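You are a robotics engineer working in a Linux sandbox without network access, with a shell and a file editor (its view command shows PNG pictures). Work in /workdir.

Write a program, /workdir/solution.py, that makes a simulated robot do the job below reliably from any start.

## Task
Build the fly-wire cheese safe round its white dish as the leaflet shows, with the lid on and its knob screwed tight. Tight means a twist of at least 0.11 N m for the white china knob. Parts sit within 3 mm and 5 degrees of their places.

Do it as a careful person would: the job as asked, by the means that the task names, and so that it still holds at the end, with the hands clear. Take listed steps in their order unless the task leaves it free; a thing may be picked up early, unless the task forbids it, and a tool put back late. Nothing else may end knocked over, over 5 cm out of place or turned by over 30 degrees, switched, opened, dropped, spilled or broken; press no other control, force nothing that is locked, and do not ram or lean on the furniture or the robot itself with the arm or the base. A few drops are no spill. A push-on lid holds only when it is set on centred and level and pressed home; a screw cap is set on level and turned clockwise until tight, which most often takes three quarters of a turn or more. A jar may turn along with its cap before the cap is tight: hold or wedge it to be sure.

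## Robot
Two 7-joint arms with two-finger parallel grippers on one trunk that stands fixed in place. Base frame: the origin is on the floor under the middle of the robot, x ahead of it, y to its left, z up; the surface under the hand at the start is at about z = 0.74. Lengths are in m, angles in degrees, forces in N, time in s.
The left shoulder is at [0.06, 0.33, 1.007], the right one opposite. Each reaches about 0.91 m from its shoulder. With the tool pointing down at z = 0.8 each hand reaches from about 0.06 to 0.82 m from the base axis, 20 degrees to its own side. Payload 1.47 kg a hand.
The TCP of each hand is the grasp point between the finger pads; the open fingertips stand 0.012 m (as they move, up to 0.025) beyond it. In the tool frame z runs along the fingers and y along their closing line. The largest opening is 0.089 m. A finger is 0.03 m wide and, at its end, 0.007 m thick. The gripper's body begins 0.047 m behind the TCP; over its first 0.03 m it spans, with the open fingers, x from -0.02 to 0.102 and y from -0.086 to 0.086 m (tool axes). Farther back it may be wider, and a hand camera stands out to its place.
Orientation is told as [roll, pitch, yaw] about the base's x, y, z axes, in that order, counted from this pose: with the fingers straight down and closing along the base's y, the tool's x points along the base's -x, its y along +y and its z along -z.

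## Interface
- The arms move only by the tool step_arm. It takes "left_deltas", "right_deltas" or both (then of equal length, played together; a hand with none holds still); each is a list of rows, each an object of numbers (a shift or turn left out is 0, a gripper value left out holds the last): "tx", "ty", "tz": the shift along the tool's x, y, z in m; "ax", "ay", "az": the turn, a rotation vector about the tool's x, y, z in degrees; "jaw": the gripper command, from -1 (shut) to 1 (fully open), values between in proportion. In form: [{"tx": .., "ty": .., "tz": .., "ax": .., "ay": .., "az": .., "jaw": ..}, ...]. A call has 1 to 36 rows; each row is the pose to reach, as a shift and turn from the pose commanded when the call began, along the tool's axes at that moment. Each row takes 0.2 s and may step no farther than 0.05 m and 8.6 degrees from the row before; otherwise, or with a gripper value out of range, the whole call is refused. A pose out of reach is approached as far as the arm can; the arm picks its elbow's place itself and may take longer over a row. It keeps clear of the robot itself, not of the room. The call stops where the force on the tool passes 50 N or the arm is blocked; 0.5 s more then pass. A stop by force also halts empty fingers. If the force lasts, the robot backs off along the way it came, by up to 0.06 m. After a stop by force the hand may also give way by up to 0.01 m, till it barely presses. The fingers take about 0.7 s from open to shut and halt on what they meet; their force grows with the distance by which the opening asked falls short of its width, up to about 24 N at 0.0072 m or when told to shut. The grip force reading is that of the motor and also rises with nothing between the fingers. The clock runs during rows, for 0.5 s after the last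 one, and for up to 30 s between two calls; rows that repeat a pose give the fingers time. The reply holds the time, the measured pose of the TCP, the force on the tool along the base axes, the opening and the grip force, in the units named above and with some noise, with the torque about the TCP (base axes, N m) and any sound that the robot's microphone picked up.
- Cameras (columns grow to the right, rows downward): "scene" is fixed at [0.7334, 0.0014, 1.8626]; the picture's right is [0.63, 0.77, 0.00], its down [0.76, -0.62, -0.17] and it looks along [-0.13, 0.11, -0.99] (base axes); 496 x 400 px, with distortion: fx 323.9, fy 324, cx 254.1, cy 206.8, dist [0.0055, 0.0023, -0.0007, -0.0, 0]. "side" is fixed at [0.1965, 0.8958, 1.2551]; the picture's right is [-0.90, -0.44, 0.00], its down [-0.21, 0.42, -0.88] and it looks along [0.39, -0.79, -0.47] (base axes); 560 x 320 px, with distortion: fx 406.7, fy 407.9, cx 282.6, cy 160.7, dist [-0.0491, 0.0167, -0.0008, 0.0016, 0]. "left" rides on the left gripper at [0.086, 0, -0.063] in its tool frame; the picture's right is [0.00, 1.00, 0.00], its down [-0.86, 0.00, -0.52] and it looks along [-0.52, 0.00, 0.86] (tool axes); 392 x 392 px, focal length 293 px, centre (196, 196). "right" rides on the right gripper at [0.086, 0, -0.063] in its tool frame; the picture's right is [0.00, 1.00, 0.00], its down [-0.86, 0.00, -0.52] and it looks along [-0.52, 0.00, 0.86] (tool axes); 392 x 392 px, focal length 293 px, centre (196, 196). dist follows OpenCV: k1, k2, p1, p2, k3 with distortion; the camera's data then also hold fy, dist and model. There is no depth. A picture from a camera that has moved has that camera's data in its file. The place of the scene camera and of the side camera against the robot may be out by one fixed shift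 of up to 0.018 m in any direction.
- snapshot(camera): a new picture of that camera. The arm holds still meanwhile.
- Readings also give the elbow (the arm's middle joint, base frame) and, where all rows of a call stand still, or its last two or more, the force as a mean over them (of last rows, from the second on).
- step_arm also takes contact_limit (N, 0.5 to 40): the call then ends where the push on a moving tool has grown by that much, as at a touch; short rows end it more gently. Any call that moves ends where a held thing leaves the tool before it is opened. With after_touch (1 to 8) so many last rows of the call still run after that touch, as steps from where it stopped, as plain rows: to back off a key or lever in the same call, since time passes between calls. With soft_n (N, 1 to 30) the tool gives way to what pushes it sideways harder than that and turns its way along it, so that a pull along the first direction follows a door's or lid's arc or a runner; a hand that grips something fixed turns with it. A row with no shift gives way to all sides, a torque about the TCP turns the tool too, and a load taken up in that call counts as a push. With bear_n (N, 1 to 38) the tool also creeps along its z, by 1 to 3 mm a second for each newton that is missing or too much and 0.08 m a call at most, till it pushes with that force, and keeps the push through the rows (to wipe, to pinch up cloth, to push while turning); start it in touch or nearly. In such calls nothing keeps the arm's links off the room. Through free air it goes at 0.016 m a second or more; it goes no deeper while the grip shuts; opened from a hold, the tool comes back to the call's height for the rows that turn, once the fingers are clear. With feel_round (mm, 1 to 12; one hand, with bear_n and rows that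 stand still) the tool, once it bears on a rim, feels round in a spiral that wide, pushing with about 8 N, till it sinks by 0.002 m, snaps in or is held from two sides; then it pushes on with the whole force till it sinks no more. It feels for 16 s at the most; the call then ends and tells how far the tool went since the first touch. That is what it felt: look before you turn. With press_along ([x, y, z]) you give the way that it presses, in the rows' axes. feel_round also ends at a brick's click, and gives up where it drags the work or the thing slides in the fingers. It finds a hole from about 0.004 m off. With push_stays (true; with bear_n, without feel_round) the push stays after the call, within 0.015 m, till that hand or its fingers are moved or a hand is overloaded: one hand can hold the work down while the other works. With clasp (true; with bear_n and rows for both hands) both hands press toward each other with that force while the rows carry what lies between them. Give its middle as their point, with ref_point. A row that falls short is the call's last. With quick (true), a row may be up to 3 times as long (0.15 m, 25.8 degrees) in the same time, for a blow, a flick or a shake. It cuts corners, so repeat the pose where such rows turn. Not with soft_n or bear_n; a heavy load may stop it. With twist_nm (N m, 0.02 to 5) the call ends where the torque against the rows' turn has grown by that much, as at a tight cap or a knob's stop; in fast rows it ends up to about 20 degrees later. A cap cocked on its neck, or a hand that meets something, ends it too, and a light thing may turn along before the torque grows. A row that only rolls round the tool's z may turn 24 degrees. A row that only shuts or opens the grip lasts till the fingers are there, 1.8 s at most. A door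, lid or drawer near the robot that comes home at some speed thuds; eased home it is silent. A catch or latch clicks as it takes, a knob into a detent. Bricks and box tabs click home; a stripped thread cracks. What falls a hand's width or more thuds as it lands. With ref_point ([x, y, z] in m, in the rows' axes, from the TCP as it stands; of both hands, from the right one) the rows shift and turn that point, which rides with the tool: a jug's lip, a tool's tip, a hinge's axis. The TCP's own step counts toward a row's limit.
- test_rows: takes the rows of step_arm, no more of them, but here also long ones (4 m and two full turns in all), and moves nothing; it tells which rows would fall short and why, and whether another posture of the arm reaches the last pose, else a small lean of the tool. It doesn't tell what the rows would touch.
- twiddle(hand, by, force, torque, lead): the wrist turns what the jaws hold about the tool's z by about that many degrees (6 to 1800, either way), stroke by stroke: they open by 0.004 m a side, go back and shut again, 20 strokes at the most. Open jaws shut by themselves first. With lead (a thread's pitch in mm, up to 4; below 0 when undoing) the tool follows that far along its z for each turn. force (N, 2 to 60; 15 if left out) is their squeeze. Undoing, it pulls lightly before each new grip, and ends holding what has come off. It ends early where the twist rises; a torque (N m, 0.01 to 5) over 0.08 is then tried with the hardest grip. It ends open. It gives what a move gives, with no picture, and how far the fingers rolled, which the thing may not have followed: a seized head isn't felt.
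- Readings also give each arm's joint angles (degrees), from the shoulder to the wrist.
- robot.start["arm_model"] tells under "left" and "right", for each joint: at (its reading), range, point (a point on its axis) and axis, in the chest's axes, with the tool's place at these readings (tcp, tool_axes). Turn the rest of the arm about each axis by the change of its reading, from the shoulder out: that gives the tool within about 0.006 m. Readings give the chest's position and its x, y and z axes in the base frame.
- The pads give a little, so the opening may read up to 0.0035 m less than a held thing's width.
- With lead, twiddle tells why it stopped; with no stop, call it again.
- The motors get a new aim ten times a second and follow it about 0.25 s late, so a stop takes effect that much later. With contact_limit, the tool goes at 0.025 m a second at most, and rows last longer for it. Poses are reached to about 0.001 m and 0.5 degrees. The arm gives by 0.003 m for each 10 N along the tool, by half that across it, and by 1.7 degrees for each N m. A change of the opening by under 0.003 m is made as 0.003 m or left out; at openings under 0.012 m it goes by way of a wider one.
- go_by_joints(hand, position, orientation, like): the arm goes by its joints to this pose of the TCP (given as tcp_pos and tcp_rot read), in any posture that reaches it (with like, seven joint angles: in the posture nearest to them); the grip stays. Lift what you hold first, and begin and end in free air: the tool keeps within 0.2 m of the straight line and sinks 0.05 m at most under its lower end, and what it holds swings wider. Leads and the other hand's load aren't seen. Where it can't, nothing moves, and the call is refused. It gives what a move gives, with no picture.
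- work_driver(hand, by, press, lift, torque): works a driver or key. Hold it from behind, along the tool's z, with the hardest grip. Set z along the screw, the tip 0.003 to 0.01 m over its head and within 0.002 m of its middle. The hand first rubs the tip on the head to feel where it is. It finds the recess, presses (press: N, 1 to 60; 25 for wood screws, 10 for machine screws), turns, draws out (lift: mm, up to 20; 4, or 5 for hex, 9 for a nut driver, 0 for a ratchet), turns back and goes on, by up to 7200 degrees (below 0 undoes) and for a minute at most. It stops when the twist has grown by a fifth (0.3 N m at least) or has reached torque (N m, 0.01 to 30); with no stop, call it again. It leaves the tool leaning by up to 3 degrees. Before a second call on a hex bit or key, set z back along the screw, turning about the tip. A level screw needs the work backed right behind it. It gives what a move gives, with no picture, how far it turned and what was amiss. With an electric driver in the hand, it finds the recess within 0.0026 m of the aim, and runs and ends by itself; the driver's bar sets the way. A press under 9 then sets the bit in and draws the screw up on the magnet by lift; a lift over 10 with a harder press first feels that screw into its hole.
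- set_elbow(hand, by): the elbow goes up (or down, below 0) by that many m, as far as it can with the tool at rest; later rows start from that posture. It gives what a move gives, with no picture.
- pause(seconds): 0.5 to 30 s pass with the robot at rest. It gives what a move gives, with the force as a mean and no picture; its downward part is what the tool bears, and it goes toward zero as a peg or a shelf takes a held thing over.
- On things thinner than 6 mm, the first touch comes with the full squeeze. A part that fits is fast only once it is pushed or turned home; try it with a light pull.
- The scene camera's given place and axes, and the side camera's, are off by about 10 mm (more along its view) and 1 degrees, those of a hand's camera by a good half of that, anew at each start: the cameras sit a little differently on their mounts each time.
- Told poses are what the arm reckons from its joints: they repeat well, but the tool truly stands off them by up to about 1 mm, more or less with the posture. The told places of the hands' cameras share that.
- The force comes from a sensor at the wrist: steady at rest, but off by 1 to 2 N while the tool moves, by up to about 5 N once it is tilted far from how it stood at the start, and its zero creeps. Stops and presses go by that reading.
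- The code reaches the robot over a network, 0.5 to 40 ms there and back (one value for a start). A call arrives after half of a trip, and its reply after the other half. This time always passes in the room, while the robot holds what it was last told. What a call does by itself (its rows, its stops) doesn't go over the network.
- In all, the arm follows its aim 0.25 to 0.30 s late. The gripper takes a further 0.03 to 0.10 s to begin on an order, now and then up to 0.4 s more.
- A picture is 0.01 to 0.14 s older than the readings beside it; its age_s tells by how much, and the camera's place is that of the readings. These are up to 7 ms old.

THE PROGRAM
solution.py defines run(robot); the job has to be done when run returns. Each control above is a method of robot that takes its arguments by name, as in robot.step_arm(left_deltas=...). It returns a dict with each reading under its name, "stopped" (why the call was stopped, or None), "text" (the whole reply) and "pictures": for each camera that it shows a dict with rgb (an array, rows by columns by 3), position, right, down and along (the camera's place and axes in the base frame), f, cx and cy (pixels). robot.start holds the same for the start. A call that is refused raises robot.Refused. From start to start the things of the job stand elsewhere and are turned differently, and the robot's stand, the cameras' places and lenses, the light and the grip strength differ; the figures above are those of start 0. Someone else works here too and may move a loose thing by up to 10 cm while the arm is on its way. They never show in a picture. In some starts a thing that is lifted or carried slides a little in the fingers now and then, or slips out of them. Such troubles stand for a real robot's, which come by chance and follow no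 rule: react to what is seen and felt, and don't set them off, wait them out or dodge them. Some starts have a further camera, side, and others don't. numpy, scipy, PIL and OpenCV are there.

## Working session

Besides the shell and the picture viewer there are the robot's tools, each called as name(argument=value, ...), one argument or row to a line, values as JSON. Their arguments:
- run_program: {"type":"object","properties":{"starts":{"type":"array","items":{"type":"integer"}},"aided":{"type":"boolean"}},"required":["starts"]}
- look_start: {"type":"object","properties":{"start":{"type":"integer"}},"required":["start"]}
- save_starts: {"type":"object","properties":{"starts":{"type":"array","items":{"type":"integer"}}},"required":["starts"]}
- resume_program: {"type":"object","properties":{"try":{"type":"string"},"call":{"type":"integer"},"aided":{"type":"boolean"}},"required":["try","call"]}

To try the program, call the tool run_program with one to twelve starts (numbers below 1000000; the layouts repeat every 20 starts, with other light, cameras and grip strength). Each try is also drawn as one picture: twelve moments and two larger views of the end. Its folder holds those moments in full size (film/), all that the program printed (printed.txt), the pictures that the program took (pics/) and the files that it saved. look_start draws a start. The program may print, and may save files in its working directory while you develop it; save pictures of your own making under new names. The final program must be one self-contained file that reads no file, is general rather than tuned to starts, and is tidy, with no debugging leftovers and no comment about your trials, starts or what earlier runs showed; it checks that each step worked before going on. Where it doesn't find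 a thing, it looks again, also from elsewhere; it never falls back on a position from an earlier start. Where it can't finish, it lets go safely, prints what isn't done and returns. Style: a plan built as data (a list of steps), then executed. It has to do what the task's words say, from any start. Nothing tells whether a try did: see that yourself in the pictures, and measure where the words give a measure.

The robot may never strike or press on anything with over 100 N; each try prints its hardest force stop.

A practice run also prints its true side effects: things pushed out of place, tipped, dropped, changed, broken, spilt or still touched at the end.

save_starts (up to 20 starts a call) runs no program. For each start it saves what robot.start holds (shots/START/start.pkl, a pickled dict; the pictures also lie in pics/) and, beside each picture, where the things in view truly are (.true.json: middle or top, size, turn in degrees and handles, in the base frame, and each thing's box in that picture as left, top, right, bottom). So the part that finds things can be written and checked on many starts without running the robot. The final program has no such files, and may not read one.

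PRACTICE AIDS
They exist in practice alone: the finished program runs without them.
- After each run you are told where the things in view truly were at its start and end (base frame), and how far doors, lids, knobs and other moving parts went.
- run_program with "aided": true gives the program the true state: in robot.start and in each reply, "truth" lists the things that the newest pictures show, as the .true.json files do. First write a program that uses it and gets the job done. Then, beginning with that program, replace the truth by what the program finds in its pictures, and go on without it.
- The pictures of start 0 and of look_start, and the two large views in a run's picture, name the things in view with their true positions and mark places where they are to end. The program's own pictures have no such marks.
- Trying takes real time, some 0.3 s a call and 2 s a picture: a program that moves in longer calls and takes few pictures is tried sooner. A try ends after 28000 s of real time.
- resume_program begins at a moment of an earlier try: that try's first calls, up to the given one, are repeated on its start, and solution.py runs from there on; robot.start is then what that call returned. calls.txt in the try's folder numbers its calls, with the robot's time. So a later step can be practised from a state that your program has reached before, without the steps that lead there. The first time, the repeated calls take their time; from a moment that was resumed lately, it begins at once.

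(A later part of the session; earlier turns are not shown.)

```bash
cd /workdir && cat src/40_geometry.py src/50_arm.py src/55_parts.py
```

```text
# --------------------------------------------------------------------------- reach and clearance

SHOULDERS = {"left": np.array([0.06, 0.33, 1.007]), "right": np.array([0.06, -0.33, 1.007])}
SENSES = {"left": np.array([-1, 1, -1, 1, -1, 1, -1]), "right": np.ones(7)}
LINKS = [(0, 0, 0), (0, 0, 0.293), (0.0525, 0, 0), (-0.0775, 0, 0.3425), (0, 0, 0), (-0.076, 0, 0.097), (0, 0, 0.15)]
DOWN = np.diag([-1.0, 1.0, -1.0, 1.0])
MOUNT = pose(0.086, 0, -0.063, 90, 0, -31.15)
PARKING = (0, -42, 0, 125, 0, 60, 0)


def turns(axis, angles):
    """The 4 x 4 matrices of turns about one axis."""
    cos, sin = np.cos(np.radians(angles)), np.sin(np.radians(angles))
    i, j = (axis + 1) % 3, (axis + 2) % 3
    out = np.tile(np.eye(4), (len(cos), 1, 1))
    out[:, i, i] = out[:, j, j] = cos
    out[:, j, i], out[:, i, j] = sin, -sin
    return out


def link_frames(side, joints):
    """The frame at the end of each link for rows of joint angles; the last one is the tool's."""
    frames = [pose(*SHOULDERS[side])]
    for i, angles in enumerate((np.atleast_2d(joints) * SENSES[side]).T):
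        frames.append(frames[-1] @ turns(2 - i % 2, angles) @ pose(*LINKS[i]))
    return frames[1:-1] + [frames[-1] @ pose(yaw=180)]


def solve(side, tools):
    """Elbow-up joint angles for poses of the tool, and the reach to spare (below 0: out of reach)."""
    tools = np.reshape(tools, (-1, 4, 4))
    along = tools[:, :3, 2]
    flange = tools[:, :3, 3] - (LINKS[5][2] + LINKS[6][2]) * along - SHOULDERS[side]
    upper, fore = np.hypot(LINKS[2][0], LINKS[1][2]), np.hypot(LINKS[3][0], LINKS[3][2])
    forearm = unit(flange * (1, 1, 0))
    for _ in range(14):
        wrist = flange + LINKS[5][0] * unit(forearm - (forearm * along).sum(1, keepdims=True) * along)
        span = np.linalg.norm(wrist, axis=1)
        heading, slope = np.arctan2(wrist[:, 1], wrist[:, 0]), np.arccos(wrist[:, 2] / span)
        bends = [np.arccos(np.clip((a * a + span * span - b * b) / (2 * a * span), -1, 1))
                 for a, b in ((upper, fore), (fore, upper))]
        lift = slope - bends[0] - np.arctan2(LINKS[2][0], LINKS[1][2])
        dip = slope + bends[1] - np.arctan2(LINKS[3][0], LINKS[3][2])
        before, forearm = forearm, np.c_[np.sin(dip) * np.cos(heading), np.sin(dip) * np.sin(heading), np.cos(dip)]
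    joints = np.degrees(np.c_[heading, lift, 0 * lift, dip - lift, np.zeros((len(tools), 3))])
    rest = (turns(2, joints[:, 0]) @ turns(1, np.degrees(dip))).transpose(0, 2, 1) @ tools
    joints[:, 4:] = np.degrees(np.c_[np.arctan2(rest[:, 1, 2], rest[:, 0, 2]), np.arccos(np.clip(rest[:, 2, 2], -1, 1)),
                                     np.arctan2(-rest[:, 2, 1], rest[:, 2, 0])])
    within = ((np.abs(joints) < (100, 100, 1, 165, 100, 150, 160)).all(1) & (joints[:, 5] > 20)
              & (np.linalg.norm(forearm - before, axis=1) < 0.01))
    return joints * SENSES[side], np.where(within, upper + fore - span, -1.0)


def strain(joints, spare):
    """A cost for postures near the arm's limits."""
    limits = np.maximum(np.abs(joints) - (70, 70, 0, 140, 30, 120, 130), 0).sum(1) + np.maximum(40 - joints[:, 5], 0)
    return limits / 40 + np.maximum(0.03 - spare, 0) / 0.02


def hand_balls(opening):
    """Balls (x, y, z, radius) that fill the hand and its camera, in the tool's frame."""
    tip, half = fingertip(opening), opening / 2
    balls = [(0, 0, -0.09, 0.04), (0, 0, -0.13, 0.045), (0, 0, -0.18, 0.05), (0, 0, -0.235, 0.055),
             (0.088, 0, -0.08, 0.028), (0.085, 0, -0.12, 0.018), (0.06, 0, -0.145, 0.02)]
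    for sign in (-1, 1):
        balls += [(x, sign * (half + 0.0035), tip - z, 0.0035) for x in (-0.0125, 0, 0.0125) for z in (0.0035, 0.013, 0.026)]
        balls += [(x, sign * (half + 0.008), tip - z, 0.008) for x in (-0.008, 0.008) for z in (0.026, 0.04)]
        balls += [(0, sign * (half + 0.018), tip - 0.058, 0.018), (0, sign * (half / 2 + 0.035), -0.068, 0.025)]
    return np.array(balls)


def part_balls(shape):
    """Small balls along the edges of a shape's blocks."""
    points = []
    for middle, half in shape.blocks:
        grid = np.array(list(product(*[spread(-h, h, 0.012) for h in half])))
        points.append(middle + grid[np.isclose(np.abs(grid), half).sum(1) >= 2])
    return np.c_[np.concatenate(points), np.zeros(sum(map(len, points)))]


def arm_balls(side, joints, riders):
    """The middles and radii of balls that fill the arm, and of `riders` on its tool, for rows of joint angles."""
    frames = link_frames(side, joints)
    shoulder, elbow, wrist, flange = (frames[i][:, :3, 3] for i in (0, 2, 3, 5))
    links = [a + (b - a) * t for a, b in ((shoulder, elbow), (elbow, wrist)) for t in (0.35, 0.7, 1.0)] + [flange]
    riding = riders[:, :3] @ frames[6][:, :3, :3].transpose(0, 2, 1) + frames[6][:, None, :3, 3]
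    return np.concatenate([np.stack(links, 1), riding], 1), np.r_[[0.085] * 6, 0.05, riders[:, 3]]


class Obstacles:
    """The blocks of (shape, pose) pairs."""

    def __init__(self, things):
        blocks = [(inverse(place @ pose(*middle)), half) for shape, place in things for middle, half in shape.blocks]
        self.backs = np.array([back[:3] for back, _ in blocks], np.float32).reshape(-1, 3, 4)
        self.halves = np.array([half for _, half in blocks], np.float32).reshape(-1, 3)

    def gaps(self, middles, radii):
        """The least gap to any block for each row of balls."""
        points = middles.astype(np.float32)
        least = np.full(points.shape[:2], 1.0, np.float32)
        for back, half in zip(self.backs, self.halves):
            over = np.abs(points @ back[:, :3].T + back[:, 3]) - half
            outside = np.maximum(over, 0)
            least = np.minimum(least, np.sqrt(np.einsum("ijk,ijk->ij", outside, outside)) + np.minimum(over.max(2), 0))
        return (least - radii).min(1)


def between(a, b, shares):
    """Poses on the straight way from a to b."""
    turn = Rotation.from_matrix(a[:3, :3].T @ b[:3, :3]).as_rotvec()
    out = np.tile(np.eye(4), (len(shares), 1, 1))
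    out[:, :3, :3] = a[:3, :3] @ Rotation.from_rotvec(np.outer(shares, turn)).as_matrix()
    out[:, :3, 3] = a[:3, 3] + np.outer(shares, b[:3, 3] - a[:3, 3])
    return out


def raised(side, tool, by):
    """The tool's pose lifted, and drawn toward the shoulder as far as its reach asks."""
    inward = unit((SHOULDERS[side] - tool[:3, 3]) * (1, 1, 0))
    tries = np.array([shifted(tool, by * UP + step * inward) for step in np.arange(0, 0.2, 0.005)])
    return tries[np.argmax(solve(side, tries)[1] > 0.008)]


def view_pose(mount, target, distance, heading, slant):
    """The tool's pose for a look at a point, from the side of `heading`, `slant` off the vertical."""
    return pose(*target, heading, slant) @ pose(0, 0, distance, -90, 0, 180) @ inverse(mount)


# ------------------------------------------------------------------------------------------ arms

class Arm:
    """One arm: its readings, the pose that it was last told to take and its camera's place on the tool."""

    def __init__(self, robot, side):
        self.robot, self.side, self.mount = robot, side, MOUNT
        self.parking = np.array(PARKING, float)
        self.read(robot.start)
        self.aim = self.place

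    def read(self, reply):
        roll, pitch, yaw = reply[self.side + "_tcp_rot"]
        self.place = pose(*reply[self.side + "_tcp_pos"], yaw, pitch, roll) @ DOWN
        self.joints, self.force, self.torque = (np.array(reply[f"{self.side}_{name}"], float)
                                                for name in ("joint angles", "contact_force", "wrist_torque"))
        self.opening, self.stopped = reply[self.side + "_opening"], reply.get("stopped")

    @property
    def wrist(self):
        """The last joint's angle, counted about the tool's z."""
        return SENSES[self.side][6] * self.joints[6]

    def play(self, rows, goal, **options):
        """Plays rows that lead to `goal`; tells whether they ran to their end."""
        self.read(self.robot.step_arm(**{self.side + "_deltas": rows}, **options))
        arrived = not self.stopped and "bear_n" not in options and apart(self.place, goal)[0] < 0.005
        self.aim = goal if arrived else self.place
        return arrived

    def slide(self, goal, step=0.02, turn=6.0, **options):
        """Moves straight to a pose; tells whether it got there."""
        way = inverse(self.aim) @ goal
        twist = Rotation.from_matrix(way[:3, :3]).as_rotvec(degrees=True)
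        count = int(np.clip(np.ceil(max(np.linalg.norm(way[:3, 3]) / step, np.linalg.norm(twist) / turn)), 1, 36))
        rows = [dict(zip(("tx", "ty", "tz", "ax", "ay", "az"), map(float, np.r_[way[:3, 3], twist] * (i + 1) / count)))
                for i in range(count)]
        return self.play(rows, goal, **options)

    def roll(self, angle, step, sink=0.0, **options):
        """Turns about the tool's z while it advances along it."""
        count = max(1, int(np.ceil(abs(angle) / step)))
        rows = [{"az": float(angle * (i + 1) / count), "tz": float(sink * (i + 1) / count)} for i in range(count)]
        return self.play(rows, self.aim @ pose(z=sink, yaw=angle), **options)

    def bear(self, force, **options):
        """Presses straight down."""
        self.play([{}] * 8, self.aim, bear_n=force, press_along=(-self.aim[2, :3]).tolist(), **options)

    def swing(self, joints):
        """Goes to a posture by the joints."""
        goal = link_frames(self.side, joints)[-1][0]
        angles = Rotation.from_matrix((goal @ DOWN)[:3, :3]).as_euler("xyz", degrees=True)
        for _ in range(3):
            self.read(self.robot.go_by_joints(hand=self.side, position=goal[:3, 3].tolist(), orientation=angles.tolist(),
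                                              like=list(map(float, joints))))
            self.aim = self.place if self.stopped else goal
            if self.stopped:
                raise Trouble(f"the {self.side} arm was stopped on its way")
            if np.abs(self.joints - joints).max() < 15:
                break

    def jaws(self, opening):
        self.play([{"jaw": float(np.clip(2 * opening / WIDEST - 1, -1, 1))}] * 2, self.aim)

    def rest(self, seconds=0.5):
        self.read(self.robot.pause(seconds=seconds))

    def snapshot(self):
        self.rest()
        return self.robot.snapshot(camera=self.side)["pictures"][self.side]
# ----------------------------------------------------------------------------- how parts are held

class Handling:
    """How a kind of part is gripped and where it belongs.

    `pinches` are the tool's poses, in the part's frame, at the point that the pads close on; the TCP is
    `depth` behind it, and the tool may tilt about its closing line. The jaws come `opening` wide and read
    `width` on the part, which may then sit off by `slack` (x, y, z, yaw, pitch, roll in the tool's axes).
    Its `seats` are poses on the part of kind `holder`; it meets them `entry` above, at any of its `turns`.
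    """

    def __init__(self, pinches, depth, tilts, opening, width, slack, holder=None, seats=(), entry=0.0, turns=(0,)):
        self.depth, self.opening, self.width, self.slack = depth, opening, width, np.array(slack)
        self.holder, self.seats, self.entry = holder, list(seats), entry
        self.turns = np.array([pose(yaw=yaw) for yaw in turns])
        options = list(product(pinches, (0, 180), tilts))
        self.grips = np.array([shifted(pinch @ pose(yaw=flip, pitch=tilt) @ pose(z=-depth), UP * tilts[tilt])
                               for pinch, flip, tilt in options])
        tilts = np.array([tilt for _, _, tilt in options])
        self.upright = tilts == 0
        # A tilt that brings the camera over the part shows less of it.
        self.costs = (tilts / 25) ** 2 + np.maximum(tilts, 0) / 12


def about(pinch, step, end=360):
    """A pinch turned about the part's upright axis."""
    return [pose(yaw=yaw) @ pinch @ DOWN for yaw in range(0, end, step)]


def both_ways(rises):
    """Tilts to either side, each with the rise that keeps the finger's corner clear."""
    return {sign * tilt: rise for tilt, rise in rises.items() for sign in (1, -1)}


QUARTERS, ANY_WAY = range(0, 360, 90), range(0, 360, 30)
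HANDLING = {
    "base": Handling(about(pose(0, -0.0583, 0.0167), 90), 0.0213, {0: 0}, 0.075, 0.0597, [0] * 6),
    "dish": Handling(about(pose(0, -0.0415, 0.017, roll=20), 20), 0.0253, {0: 0}, 0.022, 0.0072,
                     [0.002, 0.001, 0.001, 2, 2, 2], "base", [pose(z=BASE_TOP - RECESS_DEPTH)], RECESS_DEPTH, ANY_WAY),
    "post": Handling(about(pose(z=0.094), 90, 180), 0.01, both_ways({0: 0, 20: 0, 35: 0}), 0.035, 0.02,
                     [0.002, 0.0002, 0.001, 0.3, 1.5, 0.3],
                     "base", [pose(yaw=yaw) @ pose(-PITCH, -PITCH, BASE_TOP) for yaw in QUARTERS], TENON),
    "panel": Handling(about(pose(z=0.096), 360), 0.01, both_ways({0: 0, 15: 0, 30: 0}), 0.025, 0.006,
                      [0.003, 0.0002, 0.001, 0.2, 1, 0.2],
                      "base", [pose(yaw=yaw) @ pose(0, -PITCH, BASE_TOP) for yaw in QUARTERS], POST_LENGTH, (0, 180)),
    "frame": Handling(about(pose(0, -0.0725, 0.0075), 90), 0.02, both_ways({0: 0, 20: 0.003}), 0.04, 0.025,
                      [0.002, 0.0003, 0.001, 0.4, 1, 1], "base", [pose(z=BASE_TOP + POST_LENGTH)], PEG, QUARTERS),
    "lid": Handling(about(pose(z=0.0215), 30, 180), 0.02, both_ways({0: 0, 20: 0.004, 30: 0.005}), 0.04, 0.024,
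                    [0.002, 0.0002, 0.001, 2, 1, 0.3], "frame", [pose(z=FRAME_TOP - PLUG)], PLUG, QUARTERS),
    "knob": Handling(about(pose(z=0.019), 30, 180), 0.016, both_ways({0: 0, 20: 0, 35: 0}), 0.05, 0.0316,
                     [0.002, 0.0002, 0.001, 0, 1, 0.3], "lid", [pose(z=BOSS_TOP + 0.0063)], 0.006, ANY_WAY),
}
```

```bash
cd /workdir && cat src/60_scene.py src/70_planning.py
```

```text
# --------------------------------------------------------------------------------- what is known

class Thing:
    """A thing and its pose on what holds it: another thing, an arm or, with None, the table."""

    def __init__(self, kind, holder=None, local=None):
        self.kind, self.shape, self.holder, self.local = kind, SHAPES[kind], holder, local
        self.seat = None

    @property
    def place(self):
        return self.local if self.holder is None else self.holder.place @ self.local

    def put(self, holder, place):
        self.holder, self.local = holder, place if holder is None else inverse(holder.place) @ place

    def chain(self):
        """This thing and what bears it, down to an arm or None."""
        return [self] + (self.holder.chain() if isinstance(self.holder, Thing) else [self.holder])

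    @property
    def root(self):
        return self.chain()[-2]


def pairs(things, origin=np.eye(4)):
    return [(thing.shape, inverse(origin) @ thing.place) for thing in things]


# What stands on the table, in the order of the search, and the turn after which it looks the same.
KIT = {"base": 90, "frame": 90, "lid": 90, "panel_rack": 180, "post_rack": 180, "leaflet": 36, "dish": 0, "knob": 0}
ON_TABLE = np.array([0.003, 0.003, 0, 1.5, 0, 0])
SURE = 0.55


class Scene:
    """The arms, the things and the wall, as far as they are known."""

    def __init__(self, robot):
        self.arms = [Arm(robot, side) for side in ("left", "right")]
        self.things = [Thing(kind) for kind in KIT]
        for kind, slots in (("post", POST_SLOTS), ("panel", PANEL_SLOTS)):
            self.things += [Thing(kind, self.one(kind + "_rack"), slot) for slot in slots]
        self.table, self.wall = None, -1.0
        self.homes = {}

    def all(self, kind):
        return [thing for thing in self.things if thing.kind == kind]

    def one(self, kind):
        return self.all(kind)[0]

    def group(self, holder):
        """A thing with all that it bears, or all that an arm holds."""
        return [thing for thing in self.things if holder in thing.chain()]

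    def standing(self, without=()):
        return [thing for thing in self.group(None) if thing.root.local is not None and thing not in without]

    def other(self, arm):
        return self.arms[1 - self.arms.index(arm)]

    def room(self):
        """The table and the wall beside it, with the switch on the wall."""
        room = Shape("table").block(0.5, 1.0, TABLE - 0.5, TABLE - 0.003, x=0.7)
        room.block(1.5, 0.2, 0, 2, y=self.wall - 0.2).block(1.5, 0.2, 1.08, 1.22, y=self.wall - 0.185)
        return [(room, np.eye(4))]

    def obstacles(self, arm, without=()):
        other, body = self.other(arm), Shape("white")
        middles, radii = arm_balls(other.side, other.parking, hand_balls(WIDEST))
        for (x, y, z), radius in zip(middles[0][radii > 0.02], radii[radii > 0.02]):
            body.block(radius, radius, z - radius, z + radius, x, y)
        return Obstacles(pairs(self.standing(without)) + self.room() + [(body, np.eye(4))])

    def riders(self, arm):
        """Balls that fill the hand and what it holds, in the tool's frame."""
        held = [(part_balls(shape), place) for shape, place in pairs(self.group(arm), arm.place)]
        return np.concatenate([hand_balls(arm.opening)] + [np.c_[carry(place, b[:, :3]), b[:, 3]] for b, place in held])

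    def look(self, arm):
        return Picture(arm.snapshot(), arm, self.group(arm))

    def cover(self, pictures, without):
        return {picture: pairs(self.standing(without)) + picture.hand(without) for picture in pictures}

    def measure(self, pictures, thing, doubt, pivot=None, search=True):
        """Fits a thing, with all that it bears, by moving it about `pivot` (given in its holder's frame)."""
        group, doubt = self.group(thing), np.asarray(doubt, float)
        pivot, rest = (thing.local, np.eye(4)) if pivot is None else (pivot, inverse(pivot) @ thing.local)

        def layout(x):
            move = np.zeros(6)
            move[doubt > 0] = x
            thing.local = pivot @ pose(*move) @ rest
            return [(picture, picture.camera, *pair) for pair in pairs(group) for picture in pictures]

        fit = Fit(layout, doubt[doubt > 0], self.cover(pictures, group), search)
        layout(fit.x)
        return fit

    def confirm(self, pictures, thing, doubt, pivot=None):
        """Measures a thing, near its pose and then more widely; if it is not there, it keeps its pose."""
        start = thing.local
        best, found = SURE, None
        for width in (0, 1, 3):
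            if width < 3 or best < 0.75:
                fit = self.measure(pictures, thing, max(width, 1) * np.asarray(doubt), pivot, search=width > 0)
                if fit.support > best + 0.01 * width and fit.count > 12:
                    best, found = fit.support, thing.local
                thing.local = start
        thing.local = start if found is None else found
        return found is not None

    def stands(self, pictures, thing):
        """Measures a thing on the table in the pictures of the nearer arm, or else in those of the other."""
        arms = sorted(self.arms, key=lambda arm: np.linalg.norm(SHOULDERS[arm.side] - thing.place[:3, 3]))
        return any(self.confirm([p for p in pictures if p.arm is arm], thing, ON_TABLE) for arm in arms)

    def search(self, pictures, roughly=False):
        """Measures all that stands on the table, and finds what is not where it was; tells what is missing."""
        roots = [thing for thing in self.things if thing.holder is None]
        lost = [root for root in roots if root.local is None or not self.stands(pictures, root)]
        overview = Overview(pictures, pairs(thing for thing in self.standing() if thing.root not in lost))
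        if self.table is None:
            self.table = GRID[overview.table].min(0)[:2], GRID[overview.table].max(0)[:2]
            self.wall = self.table[0][1] - 0.012
        missing = []
        for root in lost:
            before, half = root.local, KIT[root.kind] / 2
            root.local = np.eye(4)
            yaws = np.arange(-half, half + 1, 3 if root.kind == "leaflet" else 6) + (0 if before is None else yaw_of(before))
            for _, root.local in overview.candidates(pairs(self.group(root)), yaws):
                if roughly or root.kind == "leaflet" or self.stands(pictures, root):
                    overview.leave_out(pairs(self.group(root)))
                    self.homes[root] = root.local
                    break
            else:
                root.local = before
                missing.append(root.kind)
        return missing

    def calibrate(self, pictures, things=()):
        """Finds a camera's place on its tool from its pictures of the fingers and of flat things on the table."""
        arm, best = pictures[0].arm, -1.0
        starts = [arm.mount] if things else [MOUNT @ pose(z=z) for z in (0, -0.008, 0.008)]
        doubt = [0.001 if things else 0.003] * 2 + [0.001 if things else 0.005] + [0.4] * 3 + [0.003, 0.003, 2] * len(things)
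        for start in starts:
            def layout(x):
                mount = start @ pose(*x[:6])
                moved = [(t.shape, t.place @ pose(dx, dy, 0, yaw)) for t, (dx, dy, yaw) in zip(things, x[6:].reshape(-1, 3))]
                return [(p, p.tool @ mount, *pair) for p in pictures for pair in moved + [(p.fingers, p.tool)]]

            fit = Fit(layout, doubt, self.cover(pictures, things))
            if fit.support > best + 0.01:
                best, arm.mount = fit.support, start @ pose(*fit.x[:6])
        if best < SURE:
            raise Trouble(f"the {arm.side} camera's pictures do not fit")
# -------------------------------------------------------------------------------- grips and ways

VIEW_BACK, HOVER, LIFT = 0.055, 0.025, 0.035
LEAST_GAP, LEAST_SPARE = 0.004, 0.006


def effort(arm, stages, opening=0.0, obstacles=None):
    """The cost of each option, given as a row of the tool's poses; infinite if out of reach or in the way."""
    stages = np.stack(stages, -3)
    joints, spare = solve(arm.side, stages)
    cost = np.where(spare > LEAST_SPARE, strain(joints, spare), np.inf).reshape(-1, stages.shape[-3]).max(1)
    joints = joints.reshape(len(cost), -1, 7)
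    cost[np.ptp(joints, axis=1).max(1) > 60] = np.inf
    able = np.isfinite(cost)
    if obstacles is not None and able.any():
        gaps = obstacles.gaps(*arm_balls(arm.side, joints[able].reshape(-1, 7), hand_balls(opening)))
        gaps = gaps.reshape(able.sum(), -1).min(1)
        cost[able] += np.where(gaps > LEAST_GAP, np.maximum(0.02 - gaps, 0) / 0.01, np.inf)
    return cost.reshape(stages.shape[:-3])


def grip_costs(scene, arm, thing):
    """The cost of taking a thing by each of its grips."""
    how = HANDLING[thing.kind]
    tools = thing.place @ how.grips
    stages = [tools @ pose(z=-VIEW_BACK), tools, pose(z=LIFT) @ tools]
    return effort(arm, stages, how.opening, scene.obstacles(arm, [thing])) + how.costs


def seat_costs(scene, arm, thing, goals, locals_):
    """The cost of setting a thing on each goal (rows) from each of its poses in the hand (columns)."""
    how = HANDLING[thing.kind]
    tools = np.asarray(goals)[:, None] @ np.linalg.inv(locals_)
    stages = [pose(z=how.entry + HOVER) @ tools, tools, tools @ pose(z=-VIEW_BACK)]
    return effort(arm, stages, how.opening, scene.obstacles(arm, [thing]))


def choose(scene, thing, goals, upright=False, sliding=False):
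    """The cost, arm and grip of the easiest way to bring a thing to one of the goals."""
    how, options = HANDLING[thing.kind], []
    for arm in scene.arms:
        costs = np.where(upright & ~how.upright, np.inf, grip_costs(scene, arm, thing))
        able = np.isfinite(costs)
        if able.any() and sliding:
            tools = [place @ how.grips[able] for place in between(thing.place, goals[0], (0, 0.5, 1))]
            costs[able] += effort(arm, tools, how.opening, scene.obstacles(arm, scene.group(thing.root)))
        elif able.any():
            costs[able] += seat_costs(scene, arm, thing, goals, np.linalg.inv(how.grips[able])).min(0)
        options.append((costs.min(), arm, how.grips[costs.argmin()]))
    return min(options, key=lambda option: option[0])


def route(scene, arm, goal):
    """Postures by way of which the arm gets to a posture, clear of everything."""
    obstacles, riders = scene.obstacles(arm), scene.riders(arm)
    ends = np.array([arm.joints, goal])
    tools = link_frames(arm.side, ends)[-1]
    end_gaps = obstacles.gaps(*arm_balls(arm.side, ends, riders))
    legs = {}

    def leg(a, b):
        if (a.tobytes(), b.tobytes()) not in legs:
            joints = np.linspace(a, b, 3 + int((np.abs(b - a) * (1, 1, 1, 1, 0.5, 0.5, 0.3)).max() / 1.5))
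            gaps = obstacles.gaps(*arm_balls(arm.side, joints, riders))
            off = np.linalg.norm(link_frames(arm.side, joints)[-1][:, None, :3, 3] - tools[:, :3, 3], axis=2)
            wanted = np.minimum(0.04, (end_gaps + 0.3 * off).min(1))
            clear = (gaps > np.minimum(0.008, (end_gaps - 0.002 + 0.1 * off).min(1))).all()
            legs[a.tobytes(), b.tobytes()] = 1 + 200 * np.maximum(wanted - gaps, 0).max() if clear else np.inf
        return legs[a.tobytes(), b.tobytes()]

    def above(tool):
        rises = [height - tool[2, 3] for height in (0.88, 0.94, 1.0, 1.06, 1.12, 1.18) if height > tool[2, 3] + 0.02]
        postures = [solve(arm.side, raised(arm.side, tool, rise)) for rise in rises]
        return [[]] + [[joints[0]] for joints, spare in postures if spare[0] > 0]

    ways = [up + middle + down + [ends[1]]
            for middle in ([], [np.array(PARKING, float)]) for up in above(tools[0]) for down in above(tools[1])]
    best_cost, best = np.inf, None
    for way in sorted(ways, key=len):
        cost = len(way)
        for a, b in zip([ends[0]] + way, way):
            cost += leg(a, b) - 1 if cost < best_cost else 0
        if cost < best_cost:
            best_cost, best = cost, way
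    if best is None:
        raise Trouble(f"no clear way was found for the {arm.side} arm")
    return best


def room_for(scene, thing, places, around):
    """The gap between a thing at each of these places and the table's edge or the (shape, pose) pairs around."""
    corners = thing.shape.corners(np.eye(4)).reshape(-1, 3)
    outline = part_balls(Shape("").block(*corners.max(0)[:2], 0.008, 0.008))[:, :3]
    points = np.unique(outline, axis=0) @ places[:, :3, :3].transpose(0, 2, 1) + places[:, None, :3, 3]
    edge = np.minimum(points[..., :2] - scene.table[0], scene.table[1] - points[..., :2]).min((1, 2))
    return np.minimum(Obstacles(around).gaps(points, 0.0), edge)


def ease_of_building(scene, places):
    """The cost of reaching all seats that are still free, with the base at each of these places."""
    total, offsets = np.zeros(len(places)), {"base": np.eye(4)}
    for kind, how in HANDLING.items():
        loose = [thing for thing in scene.all(kind) if thing.seat is None]
        if how.seats:
            offsets[kind] = offsets[how.holder] @ how.seats[0]
        if how.seats and loose:
            side = min(SHOULDERS, key=lambda side: np.linalg.norm(SHOULDERS[side] - loose[0].place[:3, 3]))
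            usable = how.upright | (kind != "knob")
            for seat in free_seats(scene, kind):
                goals = pose(z=how.entry + HOVER) @ places @ offsets[how.holder] @ how.seats[seat]
                joints, spare = solve(side, goals[:, None] @ how.grips[usable])
                costs = np.where(spare > LEAST_SPARE + 0.004, strain(joints, spare), 30).reshape(len(places), -1)
                total += (costs + how.costs[usable]).min(1)
    return total


def free_seats(scene, kind):
    return [i for i in range(len(HANDLING[kind].seats)) if all(thing.seat != i for thing in scene.all(kind))]


def slides(scene, thing, shifts, yaws, movable=()):
    """Places that a thing can slide to in a straight line, with their costs and the movable things in the way."""
    moves = np.array([(x, y, yaw) for x, y, yaw in product(shifts, shifts, yaws)])
    ways = np.array([[shifted(thing.place @ pose(yaw=share * yaw), (share * x, share * y, 0)) for x, y, yaw in moves]
                     for share in np.linspace(0, 1, 5)])

    def crowding(things):
        gaps = np.array([room_for(scene, thing, places, pairs(things)) for places in ways])
        return np.where((gaps > np.minimum(0.012, gaps[0] - 0.001)).all(0), np.maximum(0.04 - gaps[-1], 0) / 0.02, np.inf)

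    costs = np.hypot(*moves.T[:2]) / 0.05 + np.abs(moves[:, 2]) / 20 + 3 * np.any(moves, axis=1)
    costs += crowding(scene.standing([*scene.group(thing), *movable]))
    ways, costs = ways[:, np.isfinite(costs)], costs[np.isfinite(costs)]
    hindrances = np.array([crowding([other]) for other in movable]).reshape(-1, len(costs))
    in_the_way = [[other for other, cost in zip(movable, column) if cost == np.inf] for column in hindrances.T]
    return ways[-1], costs + np.minimum(hindrances, 4).sum(0), in_the_way
```

```bash
cd /workdir && cat src/80_skills.py src/90_plan.py
```

```text
# ---------------------------------------------------------------------------------------- skills

def drive(scene, arm, joints):
    """Takes an arm to a posture by a clear way, and minds what it holds."""
    if np.abs(arm.joints - joints).max() > 1:
        for posture in route(scene, arm, joints):
            arm.swing(posture)
            check_hold(scene, arm)


def park(scene, arm):
    drive(scene, arm, arm.parking)


def travel(scene, arm, tool):
    """Takes an arm to a pose of its tool, with the other arm out of the way."""
    joints, spare = solve(arm.side, tool)
    if spare[0] < 0:
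        raise Trouble(f"a place is out of the {arm.side} arm's reach")
    park(scene, scene.other(arm))
    if apart(arm.place, tool)[0] < 0.012 and np.abs(arm.joints - joints[0]).max() < 15:
        arm.slide(tool)
    else:
        drive(scene, arm, joints[0])


def held(scene, arm):
    return next((thing for thing in scene.things if thing.holder is arm), None)


def check_hold(scene, arm):
    thing = held(scene, arm)
    if thing and arm.opening < HANDLING[thing.kind].width - 0.004:
        thing.put(None, pose(*thing.place[:2, 3], TABLE, yaw_of(thing.place)))
        raise Trouble(f"the {thing.kind} has slipped out of the fingers")


def survey_pictures(scene, arm, shift=(0.0, 0.0)):
    out, pictures = np.sign(SHOULDERS[arm.side][1]), []
    if not held(scene, arm):
        arm.jaws(WIDEST)
    for x, y, heading, slant in ((0.6, 0.28, 0, -5), (0.55, 0.05, -90, 0), (0.55, 0.27, 90, 0)):
        travel(scene, arm, view_pose(MOUNT, (x + shift[0], (y + shift[1]) * out, TABLE), 0.55, heading * out, slant))
        pictures.append(scene.look(arm))
    return pictures


def survey(scene):
    """Looks over the table with both hands, again from elsewhere if need be, till all things are found."""
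    pictures = []
    for shift in ((0.0, 0.0), (-0.06, 0.05), (0.04, -0.05)):
        views = [survey_pictures(scene, arm, shift) for arm in scene.arms]
        pictures += sum(views, [])
        if scene.table is None:
            for own in views:
                scene.calibrate(own[:1])
            scene.search(pictures, roughly=True)
            for own in views:
                scene.calibrate(own, [scene.one(kind) for kind in ("base", "frame", "lid")])
            turn_parking_outward(scene)
        missing = scene.search(pictures)
        if not missing:
            return
    raise Trouble("not found: " + ", ".join(missing))


def turn_parking_outward(scene):
    """Has each arm wait as far to its own side as the wall lets it."""
    for arm in scene.arms:
        postures = np.array([(heading, *PARKING[1:]) for heading in range(-30, 1, 5)], float)
        gaps = Obstacles(scene.room()).gaps(*arm_balls(arm.side, postures, hand_balls(WIDEST)))
        arm.parking = postures[np.argmax(np.minimum(gaps, 0.05))]


def observe(scene, arm, thing):
    """Looks at a thing and measures it with all that it stands together with."""
    picture = scene.look(arm)
    if not scene.confirm([picture], thing.root, ON_TABLE):
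        raise Trouble(f"the {thing.root.kind} is not where it was")
    return picture


def find_grooves(scene, picture, post):
    """Turns a post's pose by the quarter turn that best explains the picture."""
    start, scores = post.local, []
    for yaw in QUARTERS:
        post.local = start @ pose(yaw=yaw)
        fit = scene.measure([picture], post, [0.0005, 0.0005, 0, 1, 0, 0], search=False)
        scores.append((fit.support - 0.6) * fit.count)
    post.local = start @ pose(yaw=QUARTERS[np.argmax(scores)])


def take(scene, thing, chooser):
    """Grips a thing as `chooser` proposes, once a close look has shown it to be where it is expected."""
    how = HANDLING[thing.kind]
    for _ in range(5):
        cost, arm, grip = chooser()
        if not np.isfinite(cost):
            raise Trouble(f"no grip was found for the {thing.kind}")
        expected = thing.place
        arm.jaws(how.opening)
        travel(scene, arm, expected @ grip @ pose(z=-VIEW_BACK))
        picture = observe(scene, arm, thing)
        if thing.kind == "post":
            find_grooves(scene, picture, thing)
        if np.less(apart(expected, thing.place), (0.005, 4)).all():
            break
    else:
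        raise Trouble(f"the {thing.kind} keeps showing elsewhere")
    tool = thing.place @ grip
    arm.slide(tool @ pose(z=-0.04))
    if arm.slide(tool, 0.004, contact_limit=8):
        arm.jaws(0)
        if abs(arm.opening - how.width) < 0.003:
            return arm, grip
        arm.jaws(how.opening)
    arm.slide(tool @ pose(z=-VIEW_BACK))
    raise Trouble(f"the {thing.kind} was not gripped")


def pick_up(scene, thing, goals, upright=False):
    arm, grip = take(scene, thing, lambda: choose(scene, thing, goals(), upright))
    thing.holder, thing.local, thing.seat = arm, inverse(grip), None
    arm.slide(shifted(arm.aim, LIFT * UP), 0.006)
    check_hold(scene, arm)


def let_go(arm, thing, holder, place):
    arm.jaws(HANDLING[thing.kind].opening)
    thing.put(holder, place)
    arm.slide(arm.aim @ pose(z=-VIEW_BACK), 0.01)


def measure_in_hand(scene, picture, thing):
    how = HANDLING[thing.kind]
    if not scene.confirm([picture], thing, how.slack, pose(z=how.depth)):
        raise Trouble(f"the {thing.kind} is not seen as it should lie in the fingers")


def lower(arm, thing, goal, entry):
    """Lowers a held thing till it rests; tells how far above the goal that is."""
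    for height, step, limit in ((entry - 0.01, 0.002, 3), (-0.004, 0.004, 5)):
        for _ in range(3):
            above = thing.place[2, 3] - goal[2, 3]
            if height < -0.004 or arm.slide(shifted(arm.aim, (height - above) * UP), step, contact_limit=limit):
                break
            now = thing.place[2, 3] - goal[2, 3]
            if now < 0.002 or above - now < 0.0007:
                return now
    return thing.place[2, 3] - goal[2, 3]


def insert(scene, thing, holder, seat):
    """Brings a held thing over its seat, lines it up by sight and lowers it home; tells its pose on the holder."""
    arm, how = thing.holder, HANDLING[thing.kind]
    costs = seat_costs(scene, arm, thing, holder.place @ seat @ how.turns, thing.local[None])[:, 0]
    if not np.isfinite(costs.min()):
        raise Trouble(f"the {thing.kind}'s seat is out of reach")
    local = seat @ how.turns[costs.argmin()]

    def over(height):
        return shifted(holder.place @ local, height * UP) @ inverse(thing.local)

    travel(scene, arm, over(how.entry + HOVER))
    for _ in range(4):
        for height in (HOVER, 0.004):
            arm.slide(over(how.entry + height), 0.01)
            check_hold(scene, arm)
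            picture = observe(scene, arm, holder)
            measure_in_hand(scene, picture, thing)
        arm.slide(over(how.entry + 0.003))
        above = lower(arm, thing, holder.place @ local, how.entry)
        if above > 0.003 and thing.kind in ("post", "frame"):
            arm.bear(8, feel_round=3)
            above = thing.place[2, 3] - (holder.place @ local)[2, 3]
        if above < 0.003:
            return local
        arm.slide(shifted(arm.aim, (how.entry + HOVER - above) * UP), 0.006)
    raise Trouble(f"the {thing.kind} does not go into its seat")


def check_seated(scene, arm, thing):
    """Measures a part that has just been let go; it has to lie at its seat."""
    picture, local = observe(scene, arm, thing), thing.local
    seen = scene.confirm([picture], thing, [0.001, 0.001, 0.0015, 1, 1, 1])
    found, thing.local = thing.local, local
    if not seen or not np.less(apart(found, local), (0.003, 4)).all():
        raise Trouble(f"the {thing.kind} does not lie as it should")
    if thing.kind in ("dish", "frame", "lid"):
        thing.local = pose(*found[:2, 3], local[2, 3], yaw_of(found))


def set_down(scene, thing, place):
    arm = thing.holder
    travel(scene, arm, shifted(place, HOVER * UP) @ inverse(thing.local))
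    lower(arm, thing, place, 0.0)
    let_go(arm, thing, None, place)


def shove(scene, handle, place):
    """Slides what `handle` stands in, or is, to another place on the table."""
    root = handle.root
    arm, _ = take(scene, handle, lambda: shove_grip(scene, handle, place))
    offset = inverse(root.place) @ arm.aim
    if handle is root:
        arm.slide(shifted(arm.aim, 0.003 * UP), 0.002)
    arm.slide(shifted(place, 0.003 * UP * (handle is root)) @ offset, 0.006, 2.0, contact_limit=20)
    root.local = pose(*(arm.place @ inverse(offset))[:2, 3], TABLE, yaw_of(arm.place @ inverse(offset)))
    if handle is root:
        arm.slide(shifted(arm.aim, -0.003 * UP), 0.002)
    let_go(arm, handle, handle.holder, handle.place)
    observe(scene, arm, root)


def shove_grip(scene, handle, place):
    return choose(scene, handle, [place @ inverse(handle.root.place) @ handle.place], upright=True, sliding=True)
# ----------------------------------------------------------------------------------------- steps

STROKE, THREAD, TIGHT = 260, 0.001, 0.18


def bring_base_near(scene):
    """Slides the empty base to where its seats are easy to reach, if that is worth it."""
    base, movable = scene.one("base"), [scene.one(kind) for kind in ("frame", "lid", "knob", "dish")]
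    places, costs, in_the_way = slides(scene, base, np.arange(-9, 10) * 0.02, (0, -15, 15, -30, 30), movable)
    for i in np.argsort(costs + ease_of_building(scene, places))[:10]:
        if np.allclose(places[i], base.place):
            return
        if np.isfinite(shove_grip(scene, base, places[i])[0]):
            for thing in in_the_way[i]:
                set_aside(scene, thing, [(base.shape, place) for place in between(base.place, places[i], (0.5, 1))])
            return shove(scene, base, places[i])


def bring_panels_near(scene):
    """Draws the panel rack a little nearer if its farthest panel is hard to reach."""
    rack, how = scene.one("panel_rack"), HANDLING["panel"]
    panels = nearest_first([panel for panel in scene.all("panel") if panel.holder is rack])
    if not panels or min(grip_costs(scene, arm, panels[-1]).min() for arm in scene.arms) < 2.5:
        return
    places, costs, _ = slides(scene, rack, np.arange(-8, 9) * 0.005, (0, -8, 8, -15, 15, -22, 22))
    tools = (places @ panels[-1].local)[:, None] @ how.grips
    reach = [effort(arm, [tools @ pose(z=-VIEW_BACK), pose(z=LIFT) @ tools]) for arm in scene.arms]
    costs += 3 * np.min(reach + how.costs, (0, 2))
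    costs[~np.less([apart(place, scene.homes[rack]) for place in places], (0.043, 23)).all(1)] = np.inf
    if np.isfinite(costs.min()) and not np.allclose(places[costs.argmin()], rack.place):
        shove(scene, panels[0], places[costs.argmin()])


def nearest_first(things):
    return sorted(things, key=lambda thing: min(np.linalg.norm(at - thing.place[:3, 3]) for at in SHOULDERS.values()))


def set_aside(scene, thing, reserved=(), serves=lambda: True):
    """Moves a part to a free spot on the table, one that is well within reach and `serves`."""
    start = thing.place
    spots = np.array([pose(x, y, TABLE, yaw_of(start)) for x in spread(0.3, 0.75, 0.025) for y in spread(-0.55, 0.55, 0.025)])
    reach = np.min([np.linalg.norm(spots[:, :2, 3] - at[:2], axis=1) for at in SHOULDERS.values()], 0)
    gaps = room_for(scene, thing, spots, pairs(scene.standing([thing])) + list(reserved))
    costs = (np.linalg.norm((spots - start)[:, :3, 3], axis=1) / 0.2 + np.maximum(np.abs(reach - 0.5) - 0.1, 0) / 0.03
             + np.where(gaps > 0.015, np.maximum(0.06 - gaps, 0) / 0.02, np.inf))
    for i in np.argsort(costs)[:min(40, np.isfinite(costs).sum())]:
        thing.local = spots[i]
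        good, thing.local = serves(), start
        goals = np.array([spots[i] @ pose(yaw=yaw) for yaw in QUARTERS])
        if good and np.isfinite(choose(scene, thing, goals)[0]):
            pick_up(scene, thing, lambda: goals)
            return set_down(scene, thing, goals[seat_costs(scene, thing.holder, thing, goals, thing.local[None]).argmin()])
    raise Trouble(f"no free spot was found for the {thing.kind}")


def fetch(scene, thing, goals, upright):
    """Picks a thing up for its goals; if no grip serves at both ends, it is first set down nearer."""
    def serves():
        return np.isfinite(choose(scene, thing, goals(), upright)[0])

    if thing.holder is None and not serves():
        set_aside(scene, thing, serves=serves)
    pick_up(scene, thing, goals, upright)


def fit_part(scene, kind):
    """Puts the next part of a kind into the farthest of its free seats."""
    how = HANDLING[kind]
    holder = scene.one(how.holder)
    loose = nearest_first([thing for thing in scene.all(kind) if thing.seat is None])
    thing = next((thing for thing in loose if isinstance(thing.holder, Arm)), loose[0])
    shoulder = min(SHOULDERS.values(), key=lambda shoulder: np.linalg.norm(shoulder - thing.place[:3, 3]))
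    seat = max(free_seats(scene, kind), key=lambda i: np.linalg.norm((holder.place @ how.seats[i])[:3, 3] - shoulder))
    if not isinstance(thing.holder, Arm):
        fetch(scene, thing, lambda: holder.place @ how.seats[seat] @ how.turns, upright=kind == "knob")
    arm = thing.holder
    local = insert(scene, thing, holder, how.seats[seat])
    let_go(arm, thing, holder, holder.place @ local)
    thing.seat = seat
    check_seated(scene, arm, thing)


def screw_knob(scene):
    """Turns the knob down its stud, stroke by stroke, and then tight."""
    knob, how = scene.one("knob"), HANDLING["knob"]

    def wound_back():
        costs = [np.median(grip_costs(scene, arm, knob)[how.upright]) for arm in scene.arms]
        arm, grip = scene.arms[np.argmin(costs)], how.grips[how.upright][0]
        wrist = SENSES[arm.side][6] * solve(arm.side, knob.place @ grip)[0][0, 6]
        return min(costs), arm, grip @ pose(yaw=-STROKE / 2 - wrist)

    arm, grip = take(scene, knob, wound_back)
    arm.roll(90, 15, bear_n=3, twist_nm=0.1)
    tight = False
    for _ in range(14):
        free = arm.roll(STROKE / 2 - arm.wrist, 10, 0.0007, twist_nm=0.06)
        sunk = (arm.wrist + STROKE / 2) / 360 * THREAD
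        knob.local = shifted(knob.local, -min(sunk, knob.local[2, 3] - BOSS_TOP) * UP)
        tight = not free and tighten(arm)
        if tight:
            break
        arm.jaws(0.042)
        arm.roll(-STROKE / 2 - arm.wrist, 22)
        arm.slide(knob.place @ grip)
        arm.jaws(0)
    let_go(arm, knob, knob.holder, knob.place)
    if not tight:
        raise Trouble("the knob has not come tight")
    check_seated(scene, arm, knob)


def tighten(arm):
    """Turns on in small steps; tells whether the twist has come to that of a tight knob."""
    twists = [0.0]
    while arm.wrist < 160 and len(twists) < 25 and min(twists[-2:]) < TIGHT:
        arm.play([{"az": 1.0}] + [{"az": 2.0}] * 3, arm.aim @ pose(yaw=2))
        twists.append(arm.torque[2])
    return min(twists[-2:]) >= TIGHT


def clear_hands(scene):
    for arm in scene.arms:
        park(scene, arm)


PLAN = [
    ("find the parts", survey),
    ("bring the panels within reach", bring_panels_near),
    ("set the base within reach", bring_base_near),
    ("put the dish into the recess", fit_part, "dish"),
    *[(f"stand post {number} in the base", fit_part, "post") for number in range(1, 5)],
    ("see that the panels are still within reach", bring_panels_near),
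    *[(f"slide panel {number} into the grooves", fit_part, "panel") for number in range(1, 5)],
    ("set the top frame on the pegs", fit_part, "frame"),
    ("put the lid on", fit_part, "lid"),
    ("set the knob on its stud", fit_part, "knob"),
    ("screw the knob tight", screw_knob),
    ("take the hands clear", clear_hands),
]


def run(robot):
    scene = Scene(robot)
    for number, (title, action, *arguments) in enumerate(PLAN):
        for attempt in range(3):
            try:
                if attempt and action is not survey:
                    survey(scene)
                action(scene, *arguments)
                break
            except (Trouble, robot.Refused) as trouble:
                print(f"{title}: {trouble}")
        else:
            print("Not done: " + "; ".join(step[0] for step in PLAN[number:]))
            return
    print("The cheese safe is built and its knob is tight.")
```

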